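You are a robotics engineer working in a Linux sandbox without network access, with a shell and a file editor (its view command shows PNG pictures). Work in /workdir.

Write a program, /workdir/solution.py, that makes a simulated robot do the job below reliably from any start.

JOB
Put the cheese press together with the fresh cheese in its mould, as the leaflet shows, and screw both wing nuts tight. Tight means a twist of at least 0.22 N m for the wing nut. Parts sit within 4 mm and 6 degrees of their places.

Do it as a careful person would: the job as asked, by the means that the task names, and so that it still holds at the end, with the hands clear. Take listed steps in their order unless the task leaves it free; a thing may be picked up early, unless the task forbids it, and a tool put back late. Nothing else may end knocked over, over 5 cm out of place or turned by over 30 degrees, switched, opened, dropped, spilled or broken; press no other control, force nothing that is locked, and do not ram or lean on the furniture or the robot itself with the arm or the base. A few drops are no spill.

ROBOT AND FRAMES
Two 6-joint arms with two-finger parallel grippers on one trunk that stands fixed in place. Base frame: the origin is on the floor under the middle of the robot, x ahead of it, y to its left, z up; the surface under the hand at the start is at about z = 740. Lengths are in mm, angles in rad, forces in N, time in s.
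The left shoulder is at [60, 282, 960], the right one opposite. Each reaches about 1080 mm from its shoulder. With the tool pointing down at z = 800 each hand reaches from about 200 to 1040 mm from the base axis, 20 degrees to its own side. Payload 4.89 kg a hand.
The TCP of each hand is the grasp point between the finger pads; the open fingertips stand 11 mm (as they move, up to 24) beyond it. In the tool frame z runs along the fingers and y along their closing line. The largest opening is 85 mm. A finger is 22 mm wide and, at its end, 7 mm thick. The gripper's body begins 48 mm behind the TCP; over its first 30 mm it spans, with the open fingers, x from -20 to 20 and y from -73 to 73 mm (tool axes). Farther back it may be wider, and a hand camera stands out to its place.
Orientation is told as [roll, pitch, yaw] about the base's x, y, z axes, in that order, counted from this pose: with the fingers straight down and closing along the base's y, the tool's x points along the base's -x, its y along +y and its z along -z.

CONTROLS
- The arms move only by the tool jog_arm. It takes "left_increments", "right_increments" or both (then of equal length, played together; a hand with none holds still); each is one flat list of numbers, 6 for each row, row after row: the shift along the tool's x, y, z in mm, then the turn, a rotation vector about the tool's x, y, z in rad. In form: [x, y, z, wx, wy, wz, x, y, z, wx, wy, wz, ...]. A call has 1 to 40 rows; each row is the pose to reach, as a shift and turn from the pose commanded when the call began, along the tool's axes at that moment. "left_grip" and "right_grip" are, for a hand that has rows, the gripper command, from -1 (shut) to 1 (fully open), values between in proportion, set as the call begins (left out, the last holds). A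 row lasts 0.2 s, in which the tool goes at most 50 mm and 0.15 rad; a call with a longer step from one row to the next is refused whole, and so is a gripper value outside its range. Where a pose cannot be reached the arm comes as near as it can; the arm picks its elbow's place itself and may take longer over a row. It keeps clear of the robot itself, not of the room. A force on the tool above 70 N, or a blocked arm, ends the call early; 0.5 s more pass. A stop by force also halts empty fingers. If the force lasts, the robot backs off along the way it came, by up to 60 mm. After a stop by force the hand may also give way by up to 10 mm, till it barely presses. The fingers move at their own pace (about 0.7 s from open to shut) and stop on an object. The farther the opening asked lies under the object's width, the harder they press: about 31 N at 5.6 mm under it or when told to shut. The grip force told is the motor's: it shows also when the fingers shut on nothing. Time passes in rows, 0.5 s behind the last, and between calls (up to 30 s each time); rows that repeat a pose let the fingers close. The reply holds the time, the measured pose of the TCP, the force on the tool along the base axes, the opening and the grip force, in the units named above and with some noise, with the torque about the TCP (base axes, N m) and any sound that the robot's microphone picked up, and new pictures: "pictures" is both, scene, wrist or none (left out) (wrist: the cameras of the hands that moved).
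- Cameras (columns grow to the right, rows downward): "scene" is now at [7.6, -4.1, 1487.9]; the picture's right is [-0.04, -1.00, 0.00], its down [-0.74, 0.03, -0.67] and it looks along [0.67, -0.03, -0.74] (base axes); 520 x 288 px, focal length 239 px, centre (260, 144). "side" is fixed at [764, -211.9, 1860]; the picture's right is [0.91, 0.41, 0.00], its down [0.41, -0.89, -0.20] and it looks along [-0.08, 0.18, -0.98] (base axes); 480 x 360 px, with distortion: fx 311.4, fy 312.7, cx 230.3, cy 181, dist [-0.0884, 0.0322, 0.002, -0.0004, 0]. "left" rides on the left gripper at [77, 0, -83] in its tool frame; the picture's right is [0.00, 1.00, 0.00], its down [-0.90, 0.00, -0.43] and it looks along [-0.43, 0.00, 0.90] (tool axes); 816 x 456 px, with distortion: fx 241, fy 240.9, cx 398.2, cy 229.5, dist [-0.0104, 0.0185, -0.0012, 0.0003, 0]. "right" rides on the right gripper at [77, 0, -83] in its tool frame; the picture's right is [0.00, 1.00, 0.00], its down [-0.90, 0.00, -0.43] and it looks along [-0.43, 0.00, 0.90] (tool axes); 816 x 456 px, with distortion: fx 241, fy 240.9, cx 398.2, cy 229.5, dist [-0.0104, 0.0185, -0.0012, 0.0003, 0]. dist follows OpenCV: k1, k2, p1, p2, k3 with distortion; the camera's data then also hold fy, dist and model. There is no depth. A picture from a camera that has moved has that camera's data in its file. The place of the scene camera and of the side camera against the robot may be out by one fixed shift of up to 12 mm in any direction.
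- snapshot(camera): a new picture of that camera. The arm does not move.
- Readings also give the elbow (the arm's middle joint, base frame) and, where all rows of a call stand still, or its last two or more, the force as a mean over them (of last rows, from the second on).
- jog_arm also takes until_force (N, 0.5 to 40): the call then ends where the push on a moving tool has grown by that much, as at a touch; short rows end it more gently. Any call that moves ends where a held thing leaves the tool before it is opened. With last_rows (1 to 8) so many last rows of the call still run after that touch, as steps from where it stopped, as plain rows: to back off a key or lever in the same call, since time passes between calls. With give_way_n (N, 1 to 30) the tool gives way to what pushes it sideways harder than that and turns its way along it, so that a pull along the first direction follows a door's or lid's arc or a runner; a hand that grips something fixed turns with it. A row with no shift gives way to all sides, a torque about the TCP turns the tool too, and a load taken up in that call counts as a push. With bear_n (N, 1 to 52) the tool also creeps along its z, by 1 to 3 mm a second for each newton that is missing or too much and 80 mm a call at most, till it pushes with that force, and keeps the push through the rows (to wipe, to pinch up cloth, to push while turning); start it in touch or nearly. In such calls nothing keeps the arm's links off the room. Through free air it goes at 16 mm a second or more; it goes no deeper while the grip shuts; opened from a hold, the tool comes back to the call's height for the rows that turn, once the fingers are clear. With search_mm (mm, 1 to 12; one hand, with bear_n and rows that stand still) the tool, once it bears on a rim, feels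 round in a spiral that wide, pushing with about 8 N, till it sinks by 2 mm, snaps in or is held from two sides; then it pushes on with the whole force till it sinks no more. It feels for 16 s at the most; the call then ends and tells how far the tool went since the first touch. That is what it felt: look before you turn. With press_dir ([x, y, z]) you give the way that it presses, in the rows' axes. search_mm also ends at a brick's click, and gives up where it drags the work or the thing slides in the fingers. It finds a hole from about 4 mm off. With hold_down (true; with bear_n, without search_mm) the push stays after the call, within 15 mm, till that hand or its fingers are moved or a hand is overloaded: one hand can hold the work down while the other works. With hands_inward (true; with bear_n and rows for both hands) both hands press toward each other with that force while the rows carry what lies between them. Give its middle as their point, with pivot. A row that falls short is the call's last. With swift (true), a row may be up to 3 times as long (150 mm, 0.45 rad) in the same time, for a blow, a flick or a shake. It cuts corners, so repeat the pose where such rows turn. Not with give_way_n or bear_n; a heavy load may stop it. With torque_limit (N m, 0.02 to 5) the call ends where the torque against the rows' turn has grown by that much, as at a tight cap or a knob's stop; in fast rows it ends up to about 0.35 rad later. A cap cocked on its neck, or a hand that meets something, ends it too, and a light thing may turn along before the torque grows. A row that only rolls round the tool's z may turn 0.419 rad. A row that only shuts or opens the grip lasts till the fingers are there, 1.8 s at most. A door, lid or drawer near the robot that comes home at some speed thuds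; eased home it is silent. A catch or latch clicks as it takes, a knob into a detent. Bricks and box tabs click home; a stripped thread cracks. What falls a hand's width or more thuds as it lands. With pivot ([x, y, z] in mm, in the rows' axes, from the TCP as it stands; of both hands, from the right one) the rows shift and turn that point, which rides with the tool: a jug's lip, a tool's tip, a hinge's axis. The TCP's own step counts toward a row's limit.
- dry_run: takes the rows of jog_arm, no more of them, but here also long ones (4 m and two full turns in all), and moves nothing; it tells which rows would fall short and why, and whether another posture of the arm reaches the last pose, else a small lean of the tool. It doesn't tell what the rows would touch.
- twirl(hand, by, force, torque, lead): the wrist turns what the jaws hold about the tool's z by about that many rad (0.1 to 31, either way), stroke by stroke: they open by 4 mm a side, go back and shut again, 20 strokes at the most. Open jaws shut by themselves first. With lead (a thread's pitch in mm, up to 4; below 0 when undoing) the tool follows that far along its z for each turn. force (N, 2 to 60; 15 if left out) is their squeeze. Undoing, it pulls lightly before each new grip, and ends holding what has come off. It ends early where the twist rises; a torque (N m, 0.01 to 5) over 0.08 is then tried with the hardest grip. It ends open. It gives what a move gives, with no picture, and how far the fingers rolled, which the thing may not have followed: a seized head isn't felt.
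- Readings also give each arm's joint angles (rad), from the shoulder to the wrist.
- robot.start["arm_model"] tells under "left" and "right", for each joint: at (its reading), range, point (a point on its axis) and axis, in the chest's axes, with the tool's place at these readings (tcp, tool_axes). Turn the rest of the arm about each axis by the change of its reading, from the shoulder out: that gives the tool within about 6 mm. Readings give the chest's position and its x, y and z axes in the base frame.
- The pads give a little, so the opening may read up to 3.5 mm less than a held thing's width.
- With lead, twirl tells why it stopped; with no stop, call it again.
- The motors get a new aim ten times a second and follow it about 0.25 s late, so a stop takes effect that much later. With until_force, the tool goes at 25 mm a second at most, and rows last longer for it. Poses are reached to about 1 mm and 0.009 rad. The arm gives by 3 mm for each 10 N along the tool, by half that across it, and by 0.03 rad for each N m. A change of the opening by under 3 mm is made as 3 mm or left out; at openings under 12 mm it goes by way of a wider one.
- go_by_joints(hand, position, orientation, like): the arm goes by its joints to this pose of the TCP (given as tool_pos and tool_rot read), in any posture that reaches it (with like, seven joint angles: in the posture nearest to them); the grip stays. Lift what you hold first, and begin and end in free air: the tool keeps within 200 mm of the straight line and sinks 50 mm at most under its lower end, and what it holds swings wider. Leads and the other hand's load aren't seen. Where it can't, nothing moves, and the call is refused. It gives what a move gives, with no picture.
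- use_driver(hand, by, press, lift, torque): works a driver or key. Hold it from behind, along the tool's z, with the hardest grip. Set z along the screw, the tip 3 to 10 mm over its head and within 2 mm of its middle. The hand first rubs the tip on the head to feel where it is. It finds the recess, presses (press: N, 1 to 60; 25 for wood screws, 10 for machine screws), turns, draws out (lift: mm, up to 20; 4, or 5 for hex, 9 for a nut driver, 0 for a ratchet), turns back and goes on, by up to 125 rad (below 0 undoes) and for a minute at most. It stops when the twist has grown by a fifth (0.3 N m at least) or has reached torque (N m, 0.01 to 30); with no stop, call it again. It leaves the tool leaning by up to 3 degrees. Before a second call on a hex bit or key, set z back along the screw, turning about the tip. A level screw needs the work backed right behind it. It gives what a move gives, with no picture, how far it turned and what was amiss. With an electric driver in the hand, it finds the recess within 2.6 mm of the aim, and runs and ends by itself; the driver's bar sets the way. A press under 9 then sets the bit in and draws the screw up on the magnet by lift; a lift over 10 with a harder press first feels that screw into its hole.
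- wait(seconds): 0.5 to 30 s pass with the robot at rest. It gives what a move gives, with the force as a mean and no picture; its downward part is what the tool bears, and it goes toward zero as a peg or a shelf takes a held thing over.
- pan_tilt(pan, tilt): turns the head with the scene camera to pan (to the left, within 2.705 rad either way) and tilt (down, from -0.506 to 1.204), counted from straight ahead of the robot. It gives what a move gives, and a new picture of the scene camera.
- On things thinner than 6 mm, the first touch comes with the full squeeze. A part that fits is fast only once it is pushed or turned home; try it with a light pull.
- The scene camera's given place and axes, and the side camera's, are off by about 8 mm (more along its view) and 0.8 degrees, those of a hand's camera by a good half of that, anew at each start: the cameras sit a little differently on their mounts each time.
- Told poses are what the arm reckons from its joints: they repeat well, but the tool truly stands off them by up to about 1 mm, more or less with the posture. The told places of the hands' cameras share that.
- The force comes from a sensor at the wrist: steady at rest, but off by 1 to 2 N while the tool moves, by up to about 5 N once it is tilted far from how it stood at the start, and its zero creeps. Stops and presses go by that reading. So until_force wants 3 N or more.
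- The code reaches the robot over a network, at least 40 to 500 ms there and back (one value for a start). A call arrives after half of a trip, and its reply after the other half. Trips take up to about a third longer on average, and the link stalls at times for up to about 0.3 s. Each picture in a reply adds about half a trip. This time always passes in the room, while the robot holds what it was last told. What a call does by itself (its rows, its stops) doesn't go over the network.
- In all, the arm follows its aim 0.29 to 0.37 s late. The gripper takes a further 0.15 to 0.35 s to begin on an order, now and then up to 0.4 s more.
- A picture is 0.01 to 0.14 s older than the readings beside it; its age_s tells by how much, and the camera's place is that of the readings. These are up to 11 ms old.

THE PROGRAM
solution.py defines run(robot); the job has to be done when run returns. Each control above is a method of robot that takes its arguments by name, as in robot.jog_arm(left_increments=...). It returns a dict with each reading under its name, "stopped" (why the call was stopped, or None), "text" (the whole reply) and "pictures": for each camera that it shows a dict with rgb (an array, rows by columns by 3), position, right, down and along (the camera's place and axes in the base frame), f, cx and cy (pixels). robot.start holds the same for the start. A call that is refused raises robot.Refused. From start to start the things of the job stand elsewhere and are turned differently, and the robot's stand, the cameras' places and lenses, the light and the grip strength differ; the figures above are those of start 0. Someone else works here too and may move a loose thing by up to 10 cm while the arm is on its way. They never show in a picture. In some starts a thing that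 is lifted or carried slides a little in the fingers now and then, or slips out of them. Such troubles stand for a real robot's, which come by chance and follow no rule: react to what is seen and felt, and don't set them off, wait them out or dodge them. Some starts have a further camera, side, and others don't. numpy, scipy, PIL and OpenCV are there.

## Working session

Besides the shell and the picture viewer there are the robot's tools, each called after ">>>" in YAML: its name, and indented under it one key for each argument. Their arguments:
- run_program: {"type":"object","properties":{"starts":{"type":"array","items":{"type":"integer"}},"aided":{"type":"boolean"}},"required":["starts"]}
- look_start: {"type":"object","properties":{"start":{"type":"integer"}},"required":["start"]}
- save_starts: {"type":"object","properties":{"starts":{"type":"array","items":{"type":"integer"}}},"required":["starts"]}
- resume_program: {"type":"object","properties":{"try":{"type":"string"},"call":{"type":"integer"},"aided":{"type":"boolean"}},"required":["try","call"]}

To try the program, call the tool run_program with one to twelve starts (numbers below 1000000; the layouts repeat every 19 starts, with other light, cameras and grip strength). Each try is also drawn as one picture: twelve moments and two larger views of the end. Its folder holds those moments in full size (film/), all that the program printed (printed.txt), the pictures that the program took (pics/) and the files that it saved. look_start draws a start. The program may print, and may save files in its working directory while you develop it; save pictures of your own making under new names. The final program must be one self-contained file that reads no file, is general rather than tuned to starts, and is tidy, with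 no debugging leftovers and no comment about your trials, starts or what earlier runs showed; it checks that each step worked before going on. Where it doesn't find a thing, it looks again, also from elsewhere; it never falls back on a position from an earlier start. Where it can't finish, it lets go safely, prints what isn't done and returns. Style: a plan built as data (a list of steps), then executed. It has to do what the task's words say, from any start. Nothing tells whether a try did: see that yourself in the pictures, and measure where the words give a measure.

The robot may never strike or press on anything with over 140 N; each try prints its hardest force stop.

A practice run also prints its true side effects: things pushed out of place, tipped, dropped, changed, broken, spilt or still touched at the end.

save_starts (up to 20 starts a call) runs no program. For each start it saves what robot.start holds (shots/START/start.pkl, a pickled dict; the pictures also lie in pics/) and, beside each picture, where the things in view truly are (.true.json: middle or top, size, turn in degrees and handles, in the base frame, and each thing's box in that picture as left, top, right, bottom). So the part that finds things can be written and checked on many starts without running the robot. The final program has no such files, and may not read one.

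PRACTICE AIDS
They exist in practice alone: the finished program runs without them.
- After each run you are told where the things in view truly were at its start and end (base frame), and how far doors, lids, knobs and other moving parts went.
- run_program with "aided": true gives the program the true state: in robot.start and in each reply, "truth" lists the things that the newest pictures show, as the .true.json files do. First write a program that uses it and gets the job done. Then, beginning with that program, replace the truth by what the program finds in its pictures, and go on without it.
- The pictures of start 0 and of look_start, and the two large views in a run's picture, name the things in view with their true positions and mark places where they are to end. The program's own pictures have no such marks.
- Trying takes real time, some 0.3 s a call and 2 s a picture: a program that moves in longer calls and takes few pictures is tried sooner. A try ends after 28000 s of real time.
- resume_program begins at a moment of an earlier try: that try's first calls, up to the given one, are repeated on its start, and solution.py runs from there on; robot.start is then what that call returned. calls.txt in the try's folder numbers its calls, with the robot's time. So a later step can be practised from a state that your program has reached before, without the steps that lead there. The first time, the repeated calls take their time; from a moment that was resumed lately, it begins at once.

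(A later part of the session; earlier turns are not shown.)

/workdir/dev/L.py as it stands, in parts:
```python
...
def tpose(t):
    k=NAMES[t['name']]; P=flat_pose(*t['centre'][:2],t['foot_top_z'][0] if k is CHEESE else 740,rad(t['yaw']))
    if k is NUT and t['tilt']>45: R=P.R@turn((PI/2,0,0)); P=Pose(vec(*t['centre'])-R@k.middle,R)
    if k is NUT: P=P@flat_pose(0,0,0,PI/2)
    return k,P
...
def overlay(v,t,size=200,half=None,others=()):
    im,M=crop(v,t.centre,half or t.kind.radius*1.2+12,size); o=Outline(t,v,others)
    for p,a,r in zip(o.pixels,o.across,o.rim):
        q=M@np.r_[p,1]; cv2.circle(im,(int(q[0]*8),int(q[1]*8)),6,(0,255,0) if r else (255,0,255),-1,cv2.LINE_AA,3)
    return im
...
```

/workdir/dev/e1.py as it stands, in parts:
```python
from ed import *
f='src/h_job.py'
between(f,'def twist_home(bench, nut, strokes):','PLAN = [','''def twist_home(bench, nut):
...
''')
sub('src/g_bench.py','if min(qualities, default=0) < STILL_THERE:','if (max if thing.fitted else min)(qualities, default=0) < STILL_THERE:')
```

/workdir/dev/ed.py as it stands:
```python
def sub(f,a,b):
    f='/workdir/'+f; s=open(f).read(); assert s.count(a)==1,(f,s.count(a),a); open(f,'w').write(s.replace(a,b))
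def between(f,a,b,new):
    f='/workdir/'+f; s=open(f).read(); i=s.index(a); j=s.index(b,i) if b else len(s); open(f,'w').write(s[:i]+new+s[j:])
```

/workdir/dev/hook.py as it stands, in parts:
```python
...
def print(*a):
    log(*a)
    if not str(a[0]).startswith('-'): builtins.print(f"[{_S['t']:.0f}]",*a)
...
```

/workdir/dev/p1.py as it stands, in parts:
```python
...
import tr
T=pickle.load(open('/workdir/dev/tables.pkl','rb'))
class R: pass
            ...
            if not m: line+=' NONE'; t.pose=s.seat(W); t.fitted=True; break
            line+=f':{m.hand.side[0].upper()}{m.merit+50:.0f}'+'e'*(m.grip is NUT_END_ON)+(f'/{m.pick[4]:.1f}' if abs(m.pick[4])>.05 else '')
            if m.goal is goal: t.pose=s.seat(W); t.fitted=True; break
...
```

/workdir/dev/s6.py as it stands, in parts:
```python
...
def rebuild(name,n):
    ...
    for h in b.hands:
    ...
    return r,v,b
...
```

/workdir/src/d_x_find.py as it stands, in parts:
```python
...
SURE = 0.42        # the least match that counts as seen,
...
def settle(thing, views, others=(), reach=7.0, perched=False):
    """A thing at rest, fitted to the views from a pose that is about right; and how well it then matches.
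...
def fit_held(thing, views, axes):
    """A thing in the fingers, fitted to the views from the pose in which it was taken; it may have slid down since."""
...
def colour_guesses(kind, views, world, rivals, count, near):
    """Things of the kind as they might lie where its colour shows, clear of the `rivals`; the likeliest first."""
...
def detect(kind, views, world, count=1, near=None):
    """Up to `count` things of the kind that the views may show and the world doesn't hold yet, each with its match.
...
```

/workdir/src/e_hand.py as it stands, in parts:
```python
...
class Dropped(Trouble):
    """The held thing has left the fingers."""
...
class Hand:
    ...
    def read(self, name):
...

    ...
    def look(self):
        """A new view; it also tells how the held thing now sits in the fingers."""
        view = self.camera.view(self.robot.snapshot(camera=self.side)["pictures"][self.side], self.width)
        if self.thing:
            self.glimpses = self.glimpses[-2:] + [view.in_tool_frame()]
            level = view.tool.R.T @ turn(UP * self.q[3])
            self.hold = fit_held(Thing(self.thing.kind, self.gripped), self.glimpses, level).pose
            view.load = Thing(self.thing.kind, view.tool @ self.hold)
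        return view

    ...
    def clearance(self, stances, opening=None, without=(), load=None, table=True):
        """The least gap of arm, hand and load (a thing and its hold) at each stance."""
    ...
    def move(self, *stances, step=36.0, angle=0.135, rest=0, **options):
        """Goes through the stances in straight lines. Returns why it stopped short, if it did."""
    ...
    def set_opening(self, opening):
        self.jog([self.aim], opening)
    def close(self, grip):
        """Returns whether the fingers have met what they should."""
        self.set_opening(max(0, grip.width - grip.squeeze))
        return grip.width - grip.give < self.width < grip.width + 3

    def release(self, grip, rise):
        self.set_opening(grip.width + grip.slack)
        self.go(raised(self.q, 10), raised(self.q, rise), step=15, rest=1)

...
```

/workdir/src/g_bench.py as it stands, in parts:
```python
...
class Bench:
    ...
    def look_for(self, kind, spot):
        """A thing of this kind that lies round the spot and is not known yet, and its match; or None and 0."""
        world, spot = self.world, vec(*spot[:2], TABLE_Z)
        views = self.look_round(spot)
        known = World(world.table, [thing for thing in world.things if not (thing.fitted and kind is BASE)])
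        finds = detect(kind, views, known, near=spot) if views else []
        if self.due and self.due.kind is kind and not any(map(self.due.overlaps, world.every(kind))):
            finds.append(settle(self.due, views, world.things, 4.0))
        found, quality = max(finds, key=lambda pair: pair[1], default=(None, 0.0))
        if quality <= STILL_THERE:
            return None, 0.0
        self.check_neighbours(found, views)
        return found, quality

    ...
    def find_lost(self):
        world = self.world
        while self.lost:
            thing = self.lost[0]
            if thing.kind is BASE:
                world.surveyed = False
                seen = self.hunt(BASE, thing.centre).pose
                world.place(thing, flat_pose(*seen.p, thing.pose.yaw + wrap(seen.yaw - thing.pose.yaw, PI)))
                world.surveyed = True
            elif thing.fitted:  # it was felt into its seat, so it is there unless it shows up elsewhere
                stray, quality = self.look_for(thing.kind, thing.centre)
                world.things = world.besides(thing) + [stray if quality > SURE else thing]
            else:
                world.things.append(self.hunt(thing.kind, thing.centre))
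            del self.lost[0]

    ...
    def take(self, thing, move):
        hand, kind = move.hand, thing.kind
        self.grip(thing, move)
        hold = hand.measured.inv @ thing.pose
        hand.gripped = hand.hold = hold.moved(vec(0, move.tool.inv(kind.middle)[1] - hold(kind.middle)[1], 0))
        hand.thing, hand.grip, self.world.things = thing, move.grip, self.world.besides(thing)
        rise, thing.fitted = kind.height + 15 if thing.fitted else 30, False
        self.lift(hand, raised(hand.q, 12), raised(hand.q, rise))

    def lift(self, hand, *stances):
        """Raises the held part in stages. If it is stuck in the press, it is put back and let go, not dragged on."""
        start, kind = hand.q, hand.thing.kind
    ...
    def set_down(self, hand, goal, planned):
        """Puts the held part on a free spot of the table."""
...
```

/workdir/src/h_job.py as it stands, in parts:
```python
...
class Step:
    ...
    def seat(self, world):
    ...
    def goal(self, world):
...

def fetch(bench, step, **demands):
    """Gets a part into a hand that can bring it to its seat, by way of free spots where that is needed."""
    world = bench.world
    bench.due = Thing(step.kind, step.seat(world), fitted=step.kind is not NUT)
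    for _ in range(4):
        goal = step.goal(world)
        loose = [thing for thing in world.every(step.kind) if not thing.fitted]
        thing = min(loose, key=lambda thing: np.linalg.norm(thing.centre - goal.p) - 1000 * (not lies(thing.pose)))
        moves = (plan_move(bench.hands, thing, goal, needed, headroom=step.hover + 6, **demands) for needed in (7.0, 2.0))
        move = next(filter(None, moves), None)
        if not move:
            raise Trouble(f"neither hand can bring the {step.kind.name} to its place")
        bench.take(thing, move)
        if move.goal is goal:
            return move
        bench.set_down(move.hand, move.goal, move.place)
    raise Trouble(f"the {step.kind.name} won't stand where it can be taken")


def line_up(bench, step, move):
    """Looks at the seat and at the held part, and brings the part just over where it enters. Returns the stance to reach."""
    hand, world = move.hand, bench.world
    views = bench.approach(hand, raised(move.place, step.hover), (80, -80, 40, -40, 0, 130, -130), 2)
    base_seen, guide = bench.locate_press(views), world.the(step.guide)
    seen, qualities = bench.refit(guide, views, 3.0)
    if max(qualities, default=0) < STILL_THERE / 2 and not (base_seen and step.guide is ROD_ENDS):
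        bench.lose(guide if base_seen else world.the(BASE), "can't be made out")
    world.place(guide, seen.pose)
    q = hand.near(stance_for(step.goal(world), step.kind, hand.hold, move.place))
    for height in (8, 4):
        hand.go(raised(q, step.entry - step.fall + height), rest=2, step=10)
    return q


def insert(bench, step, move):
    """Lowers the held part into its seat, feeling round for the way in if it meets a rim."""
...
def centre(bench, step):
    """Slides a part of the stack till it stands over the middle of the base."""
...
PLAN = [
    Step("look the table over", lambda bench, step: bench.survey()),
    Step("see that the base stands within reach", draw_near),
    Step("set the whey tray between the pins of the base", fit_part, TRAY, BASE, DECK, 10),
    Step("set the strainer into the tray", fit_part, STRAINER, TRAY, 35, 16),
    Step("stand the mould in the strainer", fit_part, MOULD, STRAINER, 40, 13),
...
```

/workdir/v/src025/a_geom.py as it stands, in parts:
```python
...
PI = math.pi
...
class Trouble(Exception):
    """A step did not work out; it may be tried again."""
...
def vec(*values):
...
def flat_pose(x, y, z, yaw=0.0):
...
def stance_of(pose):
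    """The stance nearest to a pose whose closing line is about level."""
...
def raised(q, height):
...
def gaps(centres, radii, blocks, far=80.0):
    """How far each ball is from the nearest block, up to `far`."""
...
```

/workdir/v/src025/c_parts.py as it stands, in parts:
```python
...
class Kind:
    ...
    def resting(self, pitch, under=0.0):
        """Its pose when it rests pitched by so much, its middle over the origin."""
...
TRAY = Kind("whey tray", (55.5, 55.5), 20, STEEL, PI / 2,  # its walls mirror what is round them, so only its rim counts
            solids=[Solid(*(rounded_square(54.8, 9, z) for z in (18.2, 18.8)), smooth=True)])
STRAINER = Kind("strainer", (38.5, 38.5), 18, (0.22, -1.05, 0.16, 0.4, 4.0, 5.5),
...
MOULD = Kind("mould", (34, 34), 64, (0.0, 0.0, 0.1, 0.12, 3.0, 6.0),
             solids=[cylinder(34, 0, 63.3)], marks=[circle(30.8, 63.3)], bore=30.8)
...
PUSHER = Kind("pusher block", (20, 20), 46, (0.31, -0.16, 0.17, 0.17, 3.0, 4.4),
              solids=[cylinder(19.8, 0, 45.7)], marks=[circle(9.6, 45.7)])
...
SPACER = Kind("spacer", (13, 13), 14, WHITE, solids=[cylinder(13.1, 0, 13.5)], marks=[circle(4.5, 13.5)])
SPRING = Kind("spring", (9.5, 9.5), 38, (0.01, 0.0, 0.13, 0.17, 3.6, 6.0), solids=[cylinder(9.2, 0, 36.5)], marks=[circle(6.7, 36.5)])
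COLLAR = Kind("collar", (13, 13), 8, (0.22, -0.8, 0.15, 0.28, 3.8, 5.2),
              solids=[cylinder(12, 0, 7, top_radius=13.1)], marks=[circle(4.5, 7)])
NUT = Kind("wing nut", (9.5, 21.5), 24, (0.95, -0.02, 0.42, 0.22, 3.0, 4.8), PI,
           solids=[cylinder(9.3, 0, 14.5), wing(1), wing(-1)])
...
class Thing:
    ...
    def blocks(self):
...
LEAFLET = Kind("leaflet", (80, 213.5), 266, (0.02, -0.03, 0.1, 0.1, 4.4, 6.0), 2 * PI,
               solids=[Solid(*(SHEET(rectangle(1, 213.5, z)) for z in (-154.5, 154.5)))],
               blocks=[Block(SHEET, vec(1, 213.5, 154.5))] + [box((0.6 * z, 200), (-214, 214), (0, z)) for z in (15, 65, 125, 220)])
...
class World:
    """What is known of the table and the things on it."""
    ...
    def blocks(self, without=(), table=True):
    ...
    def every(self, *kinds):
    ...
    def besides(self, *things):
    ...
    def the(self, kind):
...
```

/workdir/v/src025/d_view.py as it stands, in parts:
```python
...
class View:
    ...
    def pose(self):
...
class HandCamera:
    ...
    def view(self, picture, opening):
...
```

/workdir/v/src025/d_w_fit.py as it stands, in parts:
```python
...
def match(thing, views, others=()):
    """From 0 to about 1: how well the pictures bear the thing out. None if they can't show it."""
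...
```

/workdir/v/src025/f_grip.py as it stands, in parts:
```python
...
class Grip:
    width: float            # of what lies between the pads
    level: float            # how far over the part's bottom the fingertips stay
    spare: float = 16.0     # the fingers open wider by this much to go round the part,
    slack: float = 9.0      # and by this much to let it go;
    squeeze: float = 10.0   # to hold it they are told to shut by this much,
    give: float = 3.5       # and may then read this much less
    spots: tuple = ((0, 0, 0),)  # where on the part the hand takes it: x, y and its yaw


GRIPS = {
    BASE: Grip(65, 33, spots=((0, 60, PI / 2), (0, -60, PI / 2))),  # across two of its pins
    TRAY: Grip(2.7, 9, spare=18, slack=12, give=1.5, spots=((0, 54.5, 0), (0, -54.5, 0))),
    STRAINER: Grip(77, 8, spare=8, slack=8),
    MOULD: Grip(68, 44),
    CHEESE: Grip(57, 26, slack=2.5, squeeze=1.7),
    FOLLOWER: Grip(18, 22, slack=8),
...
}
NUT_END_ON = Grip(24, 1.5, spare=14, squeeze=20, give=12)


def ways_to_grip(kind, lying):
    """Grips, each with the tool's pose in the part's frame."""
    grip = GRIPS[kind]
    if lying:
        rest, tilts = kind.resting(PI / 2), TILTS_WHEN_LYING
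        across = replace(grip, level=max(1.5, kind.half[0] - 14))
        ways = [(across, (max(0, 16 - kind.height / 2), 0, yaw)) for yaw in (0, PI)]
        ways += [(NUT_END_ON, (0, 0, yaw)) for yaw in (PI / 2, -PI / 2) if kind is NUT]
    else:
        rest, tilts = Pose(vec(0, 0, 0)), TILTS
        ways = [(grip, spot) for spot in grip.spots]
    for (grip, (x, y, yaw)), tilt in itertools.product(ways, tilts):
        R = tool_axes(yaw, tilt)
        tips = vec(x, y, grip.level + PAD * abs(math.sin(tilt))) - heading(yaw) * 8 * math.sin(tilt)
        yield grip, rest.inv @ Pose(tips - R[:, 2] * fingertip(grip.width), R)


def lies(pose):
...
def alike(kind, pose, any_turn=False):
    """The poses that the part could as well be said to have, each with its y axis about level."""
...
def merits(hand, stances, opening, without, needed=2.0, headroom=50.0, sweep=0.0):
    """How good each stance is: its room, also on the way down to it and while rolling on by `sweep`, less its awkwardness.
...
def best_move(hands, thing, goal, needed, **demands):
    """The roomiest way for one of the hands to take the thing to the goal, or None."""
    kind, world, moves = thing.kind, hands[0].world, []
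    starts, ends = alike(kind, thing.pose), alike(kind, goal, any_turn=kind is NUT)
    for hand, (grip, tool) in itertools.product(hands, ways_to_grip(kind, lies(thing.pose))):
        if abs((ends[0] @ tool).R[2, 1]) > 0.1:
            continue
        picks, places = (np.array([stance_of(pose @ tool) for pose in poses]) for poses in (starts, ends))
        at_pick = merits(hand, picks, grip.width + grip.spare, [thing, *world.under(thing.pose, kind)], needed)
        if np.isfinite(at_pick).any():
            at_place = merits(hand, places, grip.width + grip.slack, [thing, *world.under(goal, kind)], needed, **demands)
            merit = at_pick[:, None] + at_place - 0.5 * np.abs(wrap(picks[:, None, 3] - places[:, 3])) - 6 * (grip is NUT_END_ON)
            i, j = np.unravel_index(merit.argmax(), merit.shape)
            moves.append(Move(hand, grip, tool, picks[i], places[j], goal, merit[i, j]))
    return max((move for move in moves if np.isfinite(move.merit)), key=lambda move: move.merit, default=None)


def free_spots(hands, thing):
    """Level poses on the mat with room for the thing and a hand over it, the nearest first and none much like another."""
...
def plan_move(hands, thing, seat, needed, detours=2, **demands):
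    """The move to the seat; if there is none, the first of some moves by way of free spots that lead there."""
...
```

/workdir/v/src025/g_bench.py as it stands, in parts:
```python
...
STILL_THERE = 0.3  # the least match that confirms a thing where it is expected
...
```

```bash
cd /workdir/dev && cat > /tmp/e.py <<'E'
import sys; sys.path.insert(0,'/workdir/dev')
from ed import *
sub('src/c_parts.py','''(18.2, 18.8)), smooth=True)])''','''(18.2, 18.8)), smooth=True)], bore=52)''')
f='src/e_hand.py'
sub(f,'''            self.hold = fit_held(Thing(self.thing.kind, self.gripped), self.glimpses, level).pose
''','''            held = fit_held(Thing(self.thing.kind, self.gripped), self.glimpses, level)
            if self.grip.gentle and (match(held, self.glimpses) or 0) < STILL_THERE:  # the opening can't tell that
                raise Dropped(f"the {held.kind.name} is not in the fingers")
            self.hold = held.pose
''')
sub(f,'''        self.set_opening(max(0, grip.width - grip.squeeze))
''','''        self.set_opening(max(0, grip.width - grip.squeeze))
        for more in (0.6, 1.2) if grip.gentle else ():
            if self.read("grip_force") < 1.0:
                self.set_opening(grip.width + 3)
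                self.set_opening(grip.width - grip.squeeze - more)
''')
f='src/f_grip.py'
sub(f,'''    spots: tuple = ((0, 0, 0),)  # where on the part the hand takes it: x, y and its yaw
''','''    spots: tuple = ((0, 0, 0),)  # where on the part the hand takes it: x, y and its yaw
    gentle: bool = False    # soft things get no more force than lifts them
''')
sub(f,"slack=2.5, squeeze=1.7)","slack=2.5, squeeze=1.7, gentle=True)")
f='src/g_bench.py'
sub(f,'''raised(hand.q, 12), raised(hand.q, rise))
''','''raised(hand.q, 12), raised(hand.q, rise))
        if move.grip.gentle:
            hand.look()
''')
sub(f,'''            finds.append(settle(self.due, views, world.things, 4.0))
''','''            seated, quality = settle(self.due, views, world.things, 4.0)
            finds.append((seated, 0.8 * quality))
''')
sub(f,'''                world.things = world.besides(thing) + [stray if quality > SURE else thing]
''','''                if quality > SURE and np.linalg.norm(stray.centre - thing.centre) > 8:
                    world.things = world.besides(thing) + [stray]
''')
E
python /tmp/e.py; cat > s19.py <<'E'
from s6 import *
for name,n,P in (('026_start76',371,None),('026_start97',333,None)):
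    r,v,b=rebuild(name,n); W=b.world; V=[r.view(k) for k in [k for k in r.looks if k<=n][-3:]]
    t,q=detect(PUSHER,V,W,near=vec(585,-335,740) if '76' in name else vec(574,-235,740))[0]; W.things.append(t); print(name,t.centre,math.degrees(math.atan2(*t.pose.R[1::-1,2])),q)
    print([(o.kind.name,(o.centre-t.centre)[:2].round().tolist()) for o in W.things if np.linalg.norm(o.centre-t.centre)<130 and o is not t])
    for h in b.hands:
        for grip,tool in ways_to_grip(PUSHER,True):
            picks=np.array([stance_of(p@tool) for p in alike(PUSHER,t.pose)]); c=h.clearance(picks,grip.width+grip.spare,[t],table=False); m=merits(h,picks,grip.width+grip.spare,[t],2.)
            if h.side=='right': print(h.side,grip.width,picks[:,3:].round(2).tolist(),c,m)
    s=PLAN[7]; t0=time.time(); m=plan_move(b.hands,t,s.goal(W),2.,headroom=s.hover+6); print(m and (m.pick,m.place),time.time()-t0)
E
OMP_NUM_THREADS=1 python s19.py
```

```text
026_start76 [ 585.46 -335.36  761.21] -51.564932280808726 0.8109011334584418
[('wing nut', [51.0, 12.0]), ('spacer', [64.0, 80.0]), ('spacer', [19.0, -113.0]), ('collar', [-67.0, -59.0])]
right 40 [[-0.9, 0.0], [2.24, 0.0]] [-4.07 -4.07] [-inf -inf]
right 40 [[-0.9, 0.35], [2.24, 0.35]] [-33.18  -2.62] [-inf -inf]
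right 40 [[-0.9, -0.35], [2.24, -0.35]] [ -2.62 -33.18] [-inf -inf]
right 40 [[-0.9, 0.7], [2.24, 0.7]] [-87.2   -1.17] [-inf -inf]
right 40 [[-0.9, -0.7], [2.24, -0.7]] [ -1.17 -87.2 ] [-inf -inf]
right 40 [[-0.9, 0.87], [2.24, 0.87]] [-111.34   -1.1 ] [-inf -inf]
right 40 [[2.24, 0.0], [-0.9, -0.0]] [-4.07 -4.07] [-inf -inf]
right 40 [[2.24, 0.35], [-0.9, 0.35]] [ -2.62 -33.18] [-inf -inf]
right 40 [[2.24, -0.35], [-0.9, -0.35]] [-33.18  -2.62] [-inf -inf]
right 40 [[2.24, 0.7], [-0.9, 0.7]] [ -1.17 -87.2 ] [-inf -inf]
right 40 [[2.24, -0.7], [-0.9, -0.7]] [-87.2   -1.17] [-inf -inf]
right 40 [[2.24, 0.87], [-0.9, 0.87]] [  -1.1  -111.34] [-inf -inf]
None 4.578906536102295
026_start97 [ 574.68 -235.55  759.76] -72.30676270316688 0.7197441454185755
[('bar', [-48.0, -9.0]), ('spring', [-15.0, 128.0])]
right 40 [[-1.26, 0.0], [1.88, 0.0]] [-6.46 -6.46] [-inf -inf]
right 40 [[-1.26, 0.35], [1.88, 0.35]] [-3.62 -6.01] [-inf -inf]
right 40 [[-1.26, -0.35], [1.88, -0.35]] [-6.01 -3.62] [-inf -inf]
right 40 [[-1.26, 0.7], [1.88, 0.7]] [-3.41 -5.23] [-inf -inf]
right 40 [[-1.26, -0.7], [1.88, -0.7]] [-5.23 -3.41] [-inf -inf]
right 40 [[-1.26, 0.87], [1.88, 0.87]] [-2.83 -5.06] [-inf -inf]
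right 40 [[1.88, 0.0], [-1.26, -0.0]] [-6.46 -6.46] [-inf -inf]
right 40 [[1.88, 0.35], [-1.26, 0.35]] [-6.01 -3.62] [-inf -inf]
right 40 [[1.88, -0.35], [-1.26, -0.35]] [-3.62 -6.01] [-inf -inf]
right 40 [[1.88, 0.7], [-1.26, 0.7]] [-5.23 -3.41] [-inf -inf]
right 40 [[1.88, -0.7], [-1.26, -0.7]] [-3.41 -5.23] [-inf -inf]
right 40 [[1.88, 0.87], [-1.26, 0.87]] [-5.06 -2.83] [-inf -inf]
None 4.5791144371032715
```

```bash
cd /workdir/dev && cat > /tmp/e.py <<'E'
import sys; sys.path.insert(0,'/workdir/dev')
from ed import *
f='src/f_grip.py'
sub(f,'''NUT_END_ON = Grip(24, 1.5, spare=14, squeeze=20, give=12)
''','''END_ON = {  # for shifting a part that lies where it can't be taken across
    NUT: Grip(24, 1.5, spare=14, squeeze=20, give=12),
    PUSHER: Grip(46, 6), SPACER: Grip(14, 1.5), SPRING: Grip(38, 1.5, give=8), COLLAR: Grip(8, 1.5),
}
''')
sub(f,'''[(NUT_END_ON, (0, 0, yaw)) for yaw in (PI / 2, -PI / 2) if kind is NUT]''','''[(END_ON[kind], (0, 0, yaw)) for yaw in (PI / 2, -PI / 2) if kind in END_ON]''')
sub(f,'''            continue
        picks, places''','''            continue
        if needed < 5:
            grip = replace(grip, spare=min(grip.spare, 9))
        picks, places''')
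sub(f,'''- 6 * (grip is NUT_END_ON)''','''- 6 * abs(tool.R[2, 1])''')
f='src/h_job.py'
between(f,'def fetch(','def line_up(','''def make_room(bench, thing):
    """Moves away the nearest loose part that may be in the way of the fingers. Returns whether it has."""
    loose = [other for other in bench.world.every(*GRIPS) if other is not thing and not other.fitted]
    away = {other: gaps(thing.centre, 0, other.blocks(), 120) for other in loose}
    for other in sorted((other for other in loose if away[other] < 120), key=away.get):
        rest, yaws = other.kind.resting(PI / 2 * lies(other.pose)), np.arange(4 if lies(other.pose) else 1) * PI / 2
        spots = (spot for spot in free_spots(bench.hands, other) if np.linalg.norm(spot.p - thing.centre) > 120 + other.kind.radius)
        for spot, yaw in itertools.product(itertools.islice(spots, 4), yaws):
            move = best_move(bench.hands, other, spot @ flat_pose(0, 0, 0, yaw) @ rest, 2.0)
            if move:
                bench.take(other, move)
                bench.set_down(move.hand, move.goal, move.place)
                return True
    return False


def fetch(bench, step, **demands):
    """Gets a part into a hand that can bring it to its seat, by way of free spots where that is needed."""
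    world = bench.world
    bench.due = Thing(step.kind, step.seat(world), fitted=step.kind is not NUT)
    for _ in range(6):
        goal = step.goal(world)
        loose = [thing for thing in world.every(step.kind) if not thing.fitted]
        loose.sort(key=lambda thing: (lies(thing.pose), np.linalg.norm(thing.centre - goal.p)))
        for thing, needed in itertools.product(loose, (7.0, 2.0)):
            move = plan_move(bench.hands, thing, goal, needed, headroom=step.hover + 6, **demands)
            if move:
                bench.take(thing, move)
                if move.goal is goal:
                    return move
                bench.set_down(move.hand, move.goal, move.place)
                break
        else:
            if not any(make_room(bench, thing) for thing in loose):
                break
    raise Trouble(f"neither hand can bring the {step.kind.name} to its place")


''')
E
python /tmp/e.py; sed -i 's/\*(m.grip is NUT_END_ON)/*int(abs(m.tool.R[2,1])>.5)/' p1.py; sed -i '/for h in b.hands:/,/if h.side==.right/d' s19.py; cat >> s19.py <<'E'
    b.take=lambda t,m:print('take',t.kind.name,m.pick,m.place); b.set_down=lambda *a:0; t0=time.time(); print(make_room(b,t),time.time()-t0)
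ims=[]
for name,ns,near in (('026_start76',(149,157),(772.3,390)),('026_start97',(147,156),(770.1,323.6))):
    r=Run(name); V=[r.view(k) for k in r.looks if ns[0]<=k<=ns[1]][:3]; v=V[-1]; W=World(v.table,v.things,True)
    print([x.n for x in V],[x for x in v.truth if x['name']=='cheese mould'])
    G=colour_guesses(MOULD,V,W,[W.the(LEAFLET)],1,vec(*near,740)); print([(g.centre.round().tolist(),round(g.pose.lean,1)) for g in G[:30]])
    print([(t.centre,t.pose.lean,q) for t,q in detect(MOULD,V,W,near=vec(*near,740))])
    t=Thing(*tpose([x for x in v.truth if x['name']=='cheese mould'][0])); print('true',settle(t,V,W.things)[1]); ims+=[overlay(x,t,220,90) for x in V]
cv2.imwrite('../v/a.png',np.hstack(ims))
E
OMP_NUM_THREADS=1 python s19.py
```

```text
026_start76 [ 585.46 -335.36  761.21] -51.564932280808726 0.8109011334584418
[('wing nut', [51.0, 12.0]), ('spacer', [64.0, 80.0]), ('spacer', [19.0, -113.0]), ('collar', [-67.0, -59.0])]
(array([ 585.46, -335.36,  768.89,    0.67,    0.  ]), array([ 539.96, -315.03,  768.01,    1.57,    0.  ])) 2.1788721084594727
take wing nut [ 633.85 -326.26  763.91   -2.21    0.  ] [ 643.79 -194.89  763.96   -0.      0.  ]
True 0.5519430637359619
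026_start97 [ 574.68 -235.55  759.76] -72.30676270316688 0.7197441454185755
[('bar', [-48.0, -9.0]), ('spring', [-15.0, 128.0])]
(array([ 574.68, -235.55,  767.44,    0.31,    0.  ]), array([ 609.8 , -244.37,  767.9 ,    1.57,    0.  ])) 3.0707502365112305
take bar [ 524.11 -261.86  768.11   -1.7     0.2 ] [597.29 142.95 768.96  -2.36   0.2 ]
True 0.5897412300109863
[152, 154, 156] [{'name': 'cheese mould', 'centre': [758.0, 363.0, 772.0], 'size': [68.0, 68.0, 64.0], 'yaw': -46.0, 'tilt': 0, 'foot_top_z': [740.0, 804.0]}]
[([758.0, 360.0, 775.0], 1.6), ([758.0, 362.0, 775.0], 1.6), ([758.0, 360.0, 775.0], 1.6), ([758.0, 360.0, 775.0], 1.6), ([758.0, 362.0, 775.0], 1.6), ([756.0, 362.0, 775.0], 1.6), ([758.0, 360.0, 775.0], 1.6), ([758.0, 362.0, 775.0], 1.6), ([756.0, 360.0, 775.0], 1.6), ([758.0, 360.0, 775.0], 1.6), ([756.0, 362.0, 775.0], 1.6), ([756.0, 362.0, 775.0], 1.6), ([756.0, 362.0, 775.0], 1.6), ([756.0, 362.0, 775.0], 1.6), ([756.0, 360.0, 775.0], 1.6), ([756.0, 360.0, 775.0], 1.6), ([758.0, 360.0, 775.0], 1.6), ([756.0, 362.0, 775.0], 1.6), ([758.0, 360.0, 775.0], 1.6), ([758.0, 360.0, 775.0], 1.6), ([758.0, 360.0, 775.0], 1.6), ([758.0, 360.0, 775.0], 1.6), ([758.0, 360.0, 775.0], 1.6), ([758.0, 360.0, 775.0], 1.6), ([756.0, 360.0, 773.0], 0.0), ([684.0, 290.0, 775.0], 1.6), ([684.0, 290.0, 775.0], 1.6), ([684.0, 288.0, 775.0], 1.6), ([686.0, 288.0, 775.0], 1.6), ([686.0, 290.0, 775.0], 1.6)]
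[(array([754.79, 362.27, 774.41]), 1.5707963267948963, np.float64(0.3833383488341918))]
true 1.1071123450397966
[150, 152, 154] [{'name': 'cheese mould', 'centre': [773.0, 300.0, 772.0], 'size': [68.0, 68.0, 64.0], 'yaw': -14.0, 'tilt': 0, 'foot_top_z': [740.0, 804.0]}]
[([772.0, 302.0, 774.0], 1.6), ([774.0, 302.0, 774.0], 1.6), ([774.0, 300.0, 774.0], 1.6), ([774.0, 302.0, 774.0], 1.6), ([772.0, 302.0, 774.0], 1.6), ([774.0, 300.0, 774.0], 1.6), ([774.0, 300.0, 774.0], 1.6), ([772.0, 302.0, 774.0], 1.6), ([772.0, 302.0, 774.0], 1.6), ([774.0, 300.0, 774.0], 1.6), ([772.0, 302.0, 774.0], 1.6), ([772.0, 302.0, 774.0], 1.6), ([774.0, 300.0, 774.0], 1.6), ([772.0, 302.0, 774.0], 1.6), ([774.0, 300.0, 774.0], 1.6), ([772.0, 302.0, 774.0], 1.6), ([772.0, 300.0, 774.0], 1.6), ([774.0, 300.0, 774.0], 1.6), ([772.0, 300.0, 774.0], 1.6), ([774.0, 300.0, 774.0], 1.6), ([774.0, 300.0, 774.0], 1.6), ([774.0, 300.0, 774.0], 1.6), ([774.0, 300.0, 774.0], 1.6), ([774.0, 300.0, 774.0], 1.6), ([772.0, 300.0, 772.0], 0.0), ([796.0, 198.0, 774.0], 1.6), ([796.0, 196.0, 774.0], 1.6), ([794.0, 198.0, 774.0], 1.6), ([794.0, 196.0, 774.0], 1.6), ([796.0, 200.0, 774.0], 1.6)]
[(array([773.92, 300.73, 773.83]), 1.5707963267948963, np.float64(0.37074708440823584))]
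true 1.1423141193785156
```

View /workdir/v/a.png

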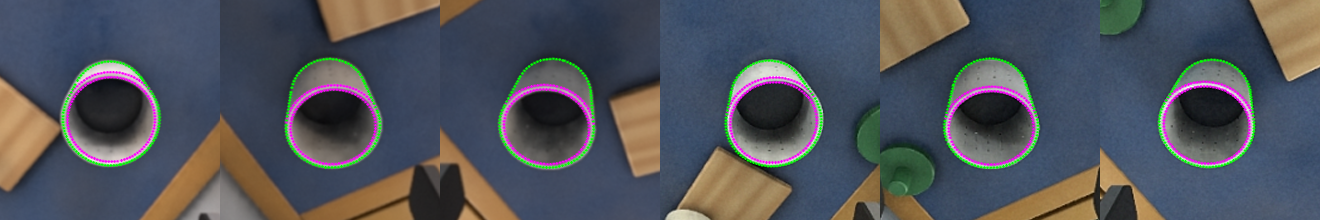

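```bash
cd /workdir && wc -l src/*.py && cat src/d_x_find.py
```

```text
  157 src/a_geom.py
   71 src/b_arm.py
  214 src/c_parts.py
  187 src/d_view.py
  137 src/d_w_fit.py
  169 src/d_x_find.py
  210 src/e_hand.py
  173 src/f_grip.py
  311 src/g_bench.py
  320 src/h_job.py
 1949 total


# ---------------------------------------------------------------- finding things on the table

SURE = 0.42        # the least match that counts as seen,
STILL_THERE = 0.3  # and the least that confirms a thing where it is expected


def rests(kind, fallen):
    """The ways a thing may rest (pitch, height of what is under it); with `fallen`, also those after a fall."""
    ways = [(0, 0)]
    if kind is NUT or fallen and kind in (MOULD, CHEESE, PUSHER, SPACER, SPRING, COLLAR):
        ways += [(PI / 2, 0)]
    if fallen and kind not in (BASE, BAR):
        ways += [(pitch, DECK) for pitch, _ in ways]
    if kind is CHEESE:
        ways += [(0, BOARD.height), (rad(18), 0)]
    return ways


def best_views(thing, views, others, count=4):
    """The views that show the most of the thing."""
    if len(views) <= count:
        return views
    shown = [len(Outline(thing, view, others, 4.0).points) for view in views]
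    return [views[i] for i in np.argsort(shown)[::-1][:count]]


def settle(thing, views, others=(), reach=7.0, perched=False):
    """A thing at rest, fitted to the views from a pose that is about right; and how well it then matches.

    One that may be `perched` on something is free to be higher and to lean."""
    kind, views = thing.kind, best_views(thing, views, others)
    spin = min(0.2, 1.2 * reach / kind.radius) if kind.symmetry or thing.pose.lean > 0.15 else 0
    window, doubt = vec(reach, reach, 4 * perched, 0, 0, spin), vec(reach, reach, 0, 0, 0, spin)
    if len(views) > 1:
        doubt[2:5] = (2 + 2 * perched, 0.1, 0.1) if perched or kind is CHEESE and not thing.fitted else (1, 0, 0)
    guesses, axes = [thing], np.eye(3)
    if kind is NUT and lies(thing.pose):  # it may have rolled onto either wing
        axes, doubt[3] = turn(UP * math.atan2(*thing.pose.R[1::-1, 2])), 0.2
        level = alike(kind, thing.pose)[0]
        guesses = [replace(thing, pose=level @ flat_pose(0, 0, 0, roll)) for roll in (0, 0.35, -0.35)]
    fits = [refine(search(guess, views, window, axes, others), views, doubt, axes, others) for guess in guesses]
    return max(((fit, match(fit, views, others) or 0.0) for fit in fits), key=lambda pair: pair[1])


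def settle_askew(thing, views, others):
    """Like `settle`, for a thing that may lie on top of another one or lean on it."""
    corners = np.vstack([solid.corners for solid in thing.kind.solids] + [circle(min(thing.kind.half), 0)])
    ground = thing.pose(corners)[:, 2].min()
    poses = [thing.pose.moved(UP * under) for under in (9, 17)]
    for lean, bearing in itertools.product((0.12, 0.28, 0.48), np.arange(8) * PI / 4):
        pose = nudged(thing.pose, Pose(thing.centre), np.r_[0, 0, 0, heading(bearing) * lean])
        poses.append(pose.moved(UP * (ground - pose(corners)[:, 2].min())))
    views = best_views(thing, views, others)
    fits = [settle(replace(thing, pose=pose), views, others, 11.0, perched=True) for pose in poses]
    return settle(max(fits, key=lambda pair: pair[1])[0], views, others, 3.0, perched=True)


def fit_held(thing, views, axes):
    """A thing in the fingers, fitted to the views from the pose in which it was taken; it may have slid down since."""
    spin, swing = (0.02, 0.2) if thing.kind.symmetry else (0, 0.04)
    best = refine(thing, views, vec(1.2, 0.8, 0.6, 0.02, 0.03, spin), axes)
    to_beat = 1.15 * (match(best, views) or 0) + 0.03
    for depth in np.arange(3, min(thing.kind.height, 25), 7):
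        lower = replace(thing, pose=thing.pose.moved(-depth * axes[:, 2]))
        slid = search(lower, views, vec(2, 0, 4, 0, swing, 0), axes)
        slid = refine(slid, views, vec(1.2, 0.8, 4, 0.02, swing, spin), axes, prior=lower.pose)
        quality = (match(slid, views) or 0) - 0.008 * depth
        if quality > to_beat and (slid.centre - thing.centre) @ axes[:, 2] < 1:
            best, to_beat = slid, quality
    return best


def colour_map(kind, views, table, known, frame, half, cell):
    """From -1 to 1 for each cell of a level plane: whether it has the kind's colour, where nothing known explains it."""
    total = weight = 0
    for view in views:
        ground = MAT_HALF - 2 if kind in (BASE, BAR, BOARD) else TABLE_HALF + 5
        usable = np.zeros_like(view.unhidden)
        for y in np.arange(-0.9, 1, 0.2):
            view.fill(usable, table(rectangle(ground[0], ground[1] / 10, 0) + (0, y * ground[1], 0)), 1)
        for thing in known:
            for solid in thing.kind.solids:
                view.fill(usable, thing.pose(solid.corners), 0)
        usable = cv2.erode(usable & view.unhidden, np.ones((3, 3), np.uint8)).astype(np.float32)
        seen = view.plan_view(cv2.merge([usable * (2 * likeness(kind, view.hues) - 1), usable]), frame, half, cell)
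        xs, ys = ((np.arange(n) - n // 2) * cell - eye for n, eye in zip(seen.shape[:2], frame.inv(view.pose.p)))
        nearness = (500.0 ** 2 / (xs[:, None] ** 2 + ys ** 2 + frame.inv(view.pose.p)[2] ** 2)) ** 2
        total, weight = total + seen[..., 0] * nearness, weight + seen[..., 1] * nearness
    return (total / (weight + 0.15)).astype(np.float32)


def footprint(kind, pose, cell):
    """A filter that answers to the kind's outline, seen from above, amid other colours."""
    size = int((kind.radius + kind.height / 2 + 14) / cell)
    inside = np.zeros((2 * size + 1,) * 2, np.uint8)
    for solid in kind.solids:
        cv2.fillConvexPoly(inside, cv2.convexHull(np.round(pose(solid.corners)[:, 1::-1] / cell + size).astype(np.int32)), 1)
    away = cv2.distanceTransform(1 - inside, cv2.DIST_L2, 3) * cell
    around = (away > 3) & (away < 13)
    return (inside / inside.sum() - 0.6 * around / around.sum()).astype(np.float32)


def resembles(kind, other):
    """Whether the other kind's colour might be taken for this one's."""
    return likeness(kind, vec(*other.colour[:2], np.mean(other.colour[4:]))) > 0.3


def colour_guesses(kind, views, world, rivals, count, near):
    """Things of the kind as they might lie where its colour shows, clear of the `rivals`; the likeliest first."""
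    cell = 4.0 if kind.radius > 50 else 2.0
    frame, half = world.table, TABLE_HALF + 20
    if near is not None:
        frame, half = Pose(vec(*near[:2], frame.p[2]), frame.R), vec(150, 150) + kind.radius
    spots = frame(plan_grid(half, cell) + UP * 15)
    taken = gaps(spots, 0.8 * min(kind.half), [block.at(world.table) for block in ROOM] + blocks_of(rivals), 1) < 0
    on_base = gaps(spots, 0, blocks_of(world.every(BASE)), 1) < 0
    guesses = []
    for pitch, under in rests(kind, near is not None):
        rest = kind.resting(pitch, under)
        known = [thing for thing in world.things if under != DECK or not thing.fitted or thing in rivals]
        colours = colour_map(kind, views, world.table, known, frame.moved(rest(kind.middle)), half, cell)
        period = 2 * PI if pitch else kind.symmetry
        for yaw in np.arange(0, period or 1e-3, min(0.52, 9 / kind.radius) if kind is not CHEESE else 0.79):
            pose = flat_pose(0, 0, 0, yaw) @ rest
            score = cv2.filter2D(colours, -1, footprint(kind, pose, cell), borderType=cv2.BORDER_CONSTANT)
            score[taken | (on_base != (under == DECK))] = -1
            for _ in range(count + (2 if period else 7)):
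                _, top, _, (j, i) = cv2.minMaxLoc(score)
                cv2.circle(score, (j, i), int(max(20, min(kind.half)) / cell), -1, -1)
                guesses.append((top, frame @ pose.moved(vec(i - score.shape[0] // 2, j - score.shape[1] // 2, 0) * cell)))
    return [Thing(kind, pose) for top, pose in sorted(guesses, key=lambda guess: -guess[0]) if top > 0.1]


def detect(kind, views, world, count=1, near=None):
    """Up to `count` things of the kind that the views may show and the world doesn't hold yet, each with its match.

    With `near`, it looks round that spot alone, for a thing that may have fallen and may lie any way on anything."""
    rivals = world.besides(*world.every(CHEESE if kind is BOARD else BOARD))
    if near is not None:
        rivals = [thing for thing in rivals if thing.kind in (kind, LEAFLET) or thing.fitted and resembles(kind, thing.kind)]
    tried = []
    for guess in colour_guesses(kind, views, world, rivals, count, near):
        alongside = sum(np.linalg.norm(guess.centre - thing.centre) < 25 for thing, _ in tried)
        if alongside < (12 if kind is CHEESE else 7) and len(tried) < 16 + 10 * count:
            tried.append(settle(guess, views, world.things, max(7.0, kind.height / 3.5)))
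    if near is not None and kind is not BASE:
        for thing, quality in tried[:1] + sorted(tried[1:], key=lambda pair: -pair[1])[:1]:
            askew, better = settle_askew(thing, views, world.things)
            tried.append((askew, 0.88 * better - 0.04))
    found = []
    for thing, quality in sorted(tried, key=lambda pair: -pair[1]):
        if quality > STILL_THERE and not any(thing.overlaps(other) for other in rivals):
            found.append((thing, quality))
            rivals.append(thing)
    return found[:count]


def fit_table(views, table):
    mat = search(Thing(MAT, table), views, vec(24, 24, 0, 0, 0, 0.03))
    return refine(mat, views, vec(20, 20, 3, 0, 0, 0.03)).pose


def find_leaflet(views, table):
    """The leaflet leans toward the back wall, somewhere over the table's right half."""
    guesses = (Thing(LEAFLET, table @ flat_pose(x, y, 0)) for x in range(-70, 91, 40) for y in (-315, -275))
    fits = [settle(search(guess, best_views(guess, views, ()), vec(22, 22, 0, 0, 0, 0.05)), views) for guess in guesses]
    return max(fits, key=lambda pair: pair[1])
```

```bash
cd /workdir && cat dev/s19.py && cat dev/mk.sh && cat dev/hook.py
```

```text
from s6 import *
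for name,n,P in (('026_start76',371,None),('026_start97',333,None)):
    r,v,b=rebuild(name,n); W=b.world; V=[r.view(k) for k in [k for k in r.looks if k<=n][-3:]]
    t,q=detect(PUSHER,V,W,near=vec(585,-335,740) if '76' in name else vec(574,-235,740))[0]; W.things.append(t); print(name,t.centre,math.degrees(math.atan2(*t.pose.R[1::-1,2])),q)
    print([(o.kind.name,(o.centre-t.centre)[:2].round().tolist()) for o in W.things if np.linalg.norm(o.centre-t.centre)<130 and o is not t])
    s=PLAN[7]; t0=time.time(); m=plan_move(b.hands,t,s.goal(W),2.,headroom=s.hover+6); print(m and (m.pick,m.place),time.time()-t0)
    b.take=lambda t,m:print('take',t.kind.name,m.pick,m.place); b.set_down=lambda *a:0; t0=time.time(); print(make_room(b,t),time.time()-t0)
ims=[]
for name,ns,near in (('026_start76',(149,157),(772.3,390)),('026_start97',(147,156),(770.1,323.6))):
    r=Run(name); V=[r.view(k) for k in r.looks if ns[0]<=k<=ns[1]][:3]; v=V[-1]; W=World(v.table,v.things,True)
    print([x.n for x in V],[x for x in v.truth if x['name']=='cheese mould'])
    G=colour_guesses(MOULD,V,W,[W.the(LEAFLET)],1,vec(*near,740)); print([(g.centre.round().tolist(),round(g.pose.lean,1)) for g in G[:30]])
    print([(t.centre,t.pose.lean,q) for t,q in detect(MOULD,V,W,near=vec(*near,740))])
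    t=Thing(*tpose([x for x in v.truth if x['name']=='cheese mould'][0])); print('true',settle(t,V,W.things)[1]); ims+=[overlay(x,t,220,90) for x in V]
cv2.imwrite('../v/a.png',np.hstack(ims))
#!/bin/bash
cd /workdir; cat src/[a-z]_*.py "$@" > solution.py; python -m py_compile solution.py


# ======== development only
import pickle, builtins, traceback, time as _time
np.set_printoptions(precision=1,suppress=True,linewidth=200)
_S=dict(t=0,truth=[],n=0,looks=[],bench=None)
def log(*a): open("log.txt","a").write(f"[{_S['t']:.0f}|{_S['n']}] "+" ".join(map(str,a))+"\n")
def print(*a):
    log(*a)
    if not str(a[0]).startswith('-'): builtins.print(f"[{_S['t']:.0f}]",*a)
_NAMES={'cheese press base':BASE,'whey tray':TRAY,'mould strainer':STRAINER,'cheese mould':MOULD,'fresh cheese':CHEESE,'press follower':FOLLOWER,'pusher block':PUSHER,'press bar':BAR,'spring spacer':SPACER,'press spring':SPRING,'brass collar':COLLAR,'wing nut':NUT}
def _err(t):
    k=BASE if t.kind is ROD_ENDS else t.kind
    c=[x for x in _S['truth'] if _NAMES.get(x['name']) is k]
    if not c: return ''
    x=min(c,key=lambda x:np.linalg.norm(t.centre-x['centre'])); e=t.centre-x['centre']
    if k is BASE: e[2]=t.pose.p[2]-740
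    return f"err {e} tilt {math.degrees(t.pose.lean):.1f}/{x['tilt']}"+(f" dyaw {math.degrees(wrap(t.pose.yaw-rad(x['yaw']),PI/2)):.1f}" if k.symmetry else '')
class _Robot:
    def __init__(s,r): s.r=r; s.start=r.start; s.Refused=r.Refused
    def __getattr__(s,name):
        def f(**k):
            r=getattr(s.r,name)(**k); _S['n']+=1; _S['t']=r.get('time_s',_S['t'])
            if r.get('truth') and r.get('pictures'): _S['truth']=r['truth']
            if name!='snapshot':
                side='left' if 'left_increments' in k or k.get('hand')=='left' else 'right'; F=vec(*r[side+'_force'])
                odd=[l for l in r['text'].split('\n') if 'joints allow' not in l and not l.startswith(('left_','right_','time_s','chest','head','stopped'))]
                if r['stopped'] and 'as much as was asked' not in r['stopped'] or name!='jog_arm' or np.linalg.norm(F)>9 or odd or 'bear_n' in k:
                    log('   >',name,{a:b for a,b in k.items() if 'incr' not in a and a!='press_dir'},'pos',vec(*r[side+'_tool_pos']),'F',F,'T',[round(x,3) for x in r[side+'_torque']],'w',r[side+'_gripper_width'],r['stopped'] or '',' '.join(odd)[:300])
            return r
        return f
def _wrap(owner,name,after):
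    g=globals(); old=getattr(owner,name) if owner else g[name]
    def new(*a,**k):
        r=old(*a,**k); after(r,*a,**k); return r
    setattr(owner,name,new) if owner else g.__setitem__(name,new)
def _P(p): return None if p is None else (p.p,p.R)
def _after_look(v,h):
    _S['looks'].append(dict(n=_S['n'],side=h.side,w=h.width,truth=_S['truth'],table=_P(h.world.table),things=[(t.kind.name,_P(t.pose),t.fitted) for t in h.world.things],held=h.thing and (h.thing.kind.name,_P(h.gripped),_P(h.hold))))
    if h.thing:
        m=h.thing.kind.middle; l=v.load; v.load=None; q=match(l,[v]); v.load=l
        log('  held',h.thing.kind.name,'shift',h.hold(m)-h.gripped(m),'turn',np.degrees(rotvec(h.hold.R@h.gripped.R.T)),f'q {q or 0:.2f}',_err(l),'w',h.width)
_wrap(Hand,'look',_after_look)
_wrap(Bench,'refit',lambda r,b,t,*a,**k:log('  refit',t.kind.name,'shift',r[0].centre-t.centre,'q',[round(float(x),2) for x in r[1]],_err(r[0])))
_wrap(Bench,'lower',lambda r,b,h,q,*a,**k:log(f'  lower short {r:.1f} F',vec(*h.read('force')),'off',h.measured.p-q[:3],'stop' if h.reading['stopped'] else ''))
_wrap(Bench,'grip',lambda r,b,t,m:log('  gripped',t.kind.name,m.hand.side,'w',m.hand.width,'f',m.hand.read('grip_force'),'at',m.hand.q,'place',m.place,f'merit {m.merit:.0f}'))
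_wrap(Bench,'hunt',lambda r,b,*a:log('  hunted',r.kind.name,r.centre,_err(r)))
_wrap(Bench,'survey',lambda r,b:(_S.update(bench=b),log('surveyed',b.world.table.p,[t.kind.name for t in b.lost],[(h.camera.correction.p,h.camera.gains) for h in b.hands])))
def _after_confirm(r,b,step,h,t):
    B=b.world.the(BASE).pose; log('  seated',t.kind.name,'off',(t.pose.p-B((step.rod,0,0)))[:2],'z',round(t.pose.p[2]-B.p[2],1),f'yaw {math.degrees(wrap(t.pose.yaw-B.yaw,PI/2)):.1f}' if t.kind.symmetry else '')
_wrap(None,'confirm',_after_confirm)
_run=run
def run(robot):
    t0=_time.time()
    try: _run(_Robot(robot))
    except Exception: builtins.print(traceback.format_exc()); log(traceback.format_exc())
    b=_S['bench']; log('real',round(_time.time()-t0),'cpu',round(_time.process_time()))
    pickle.dump(dict(looks=_S['looks'],cams=b and {h.side:(_P(h.camera.mount),_P(h.camera.correction),h.camera.gains) for h in b.hands}),open('looks.pkl','wb'))
```

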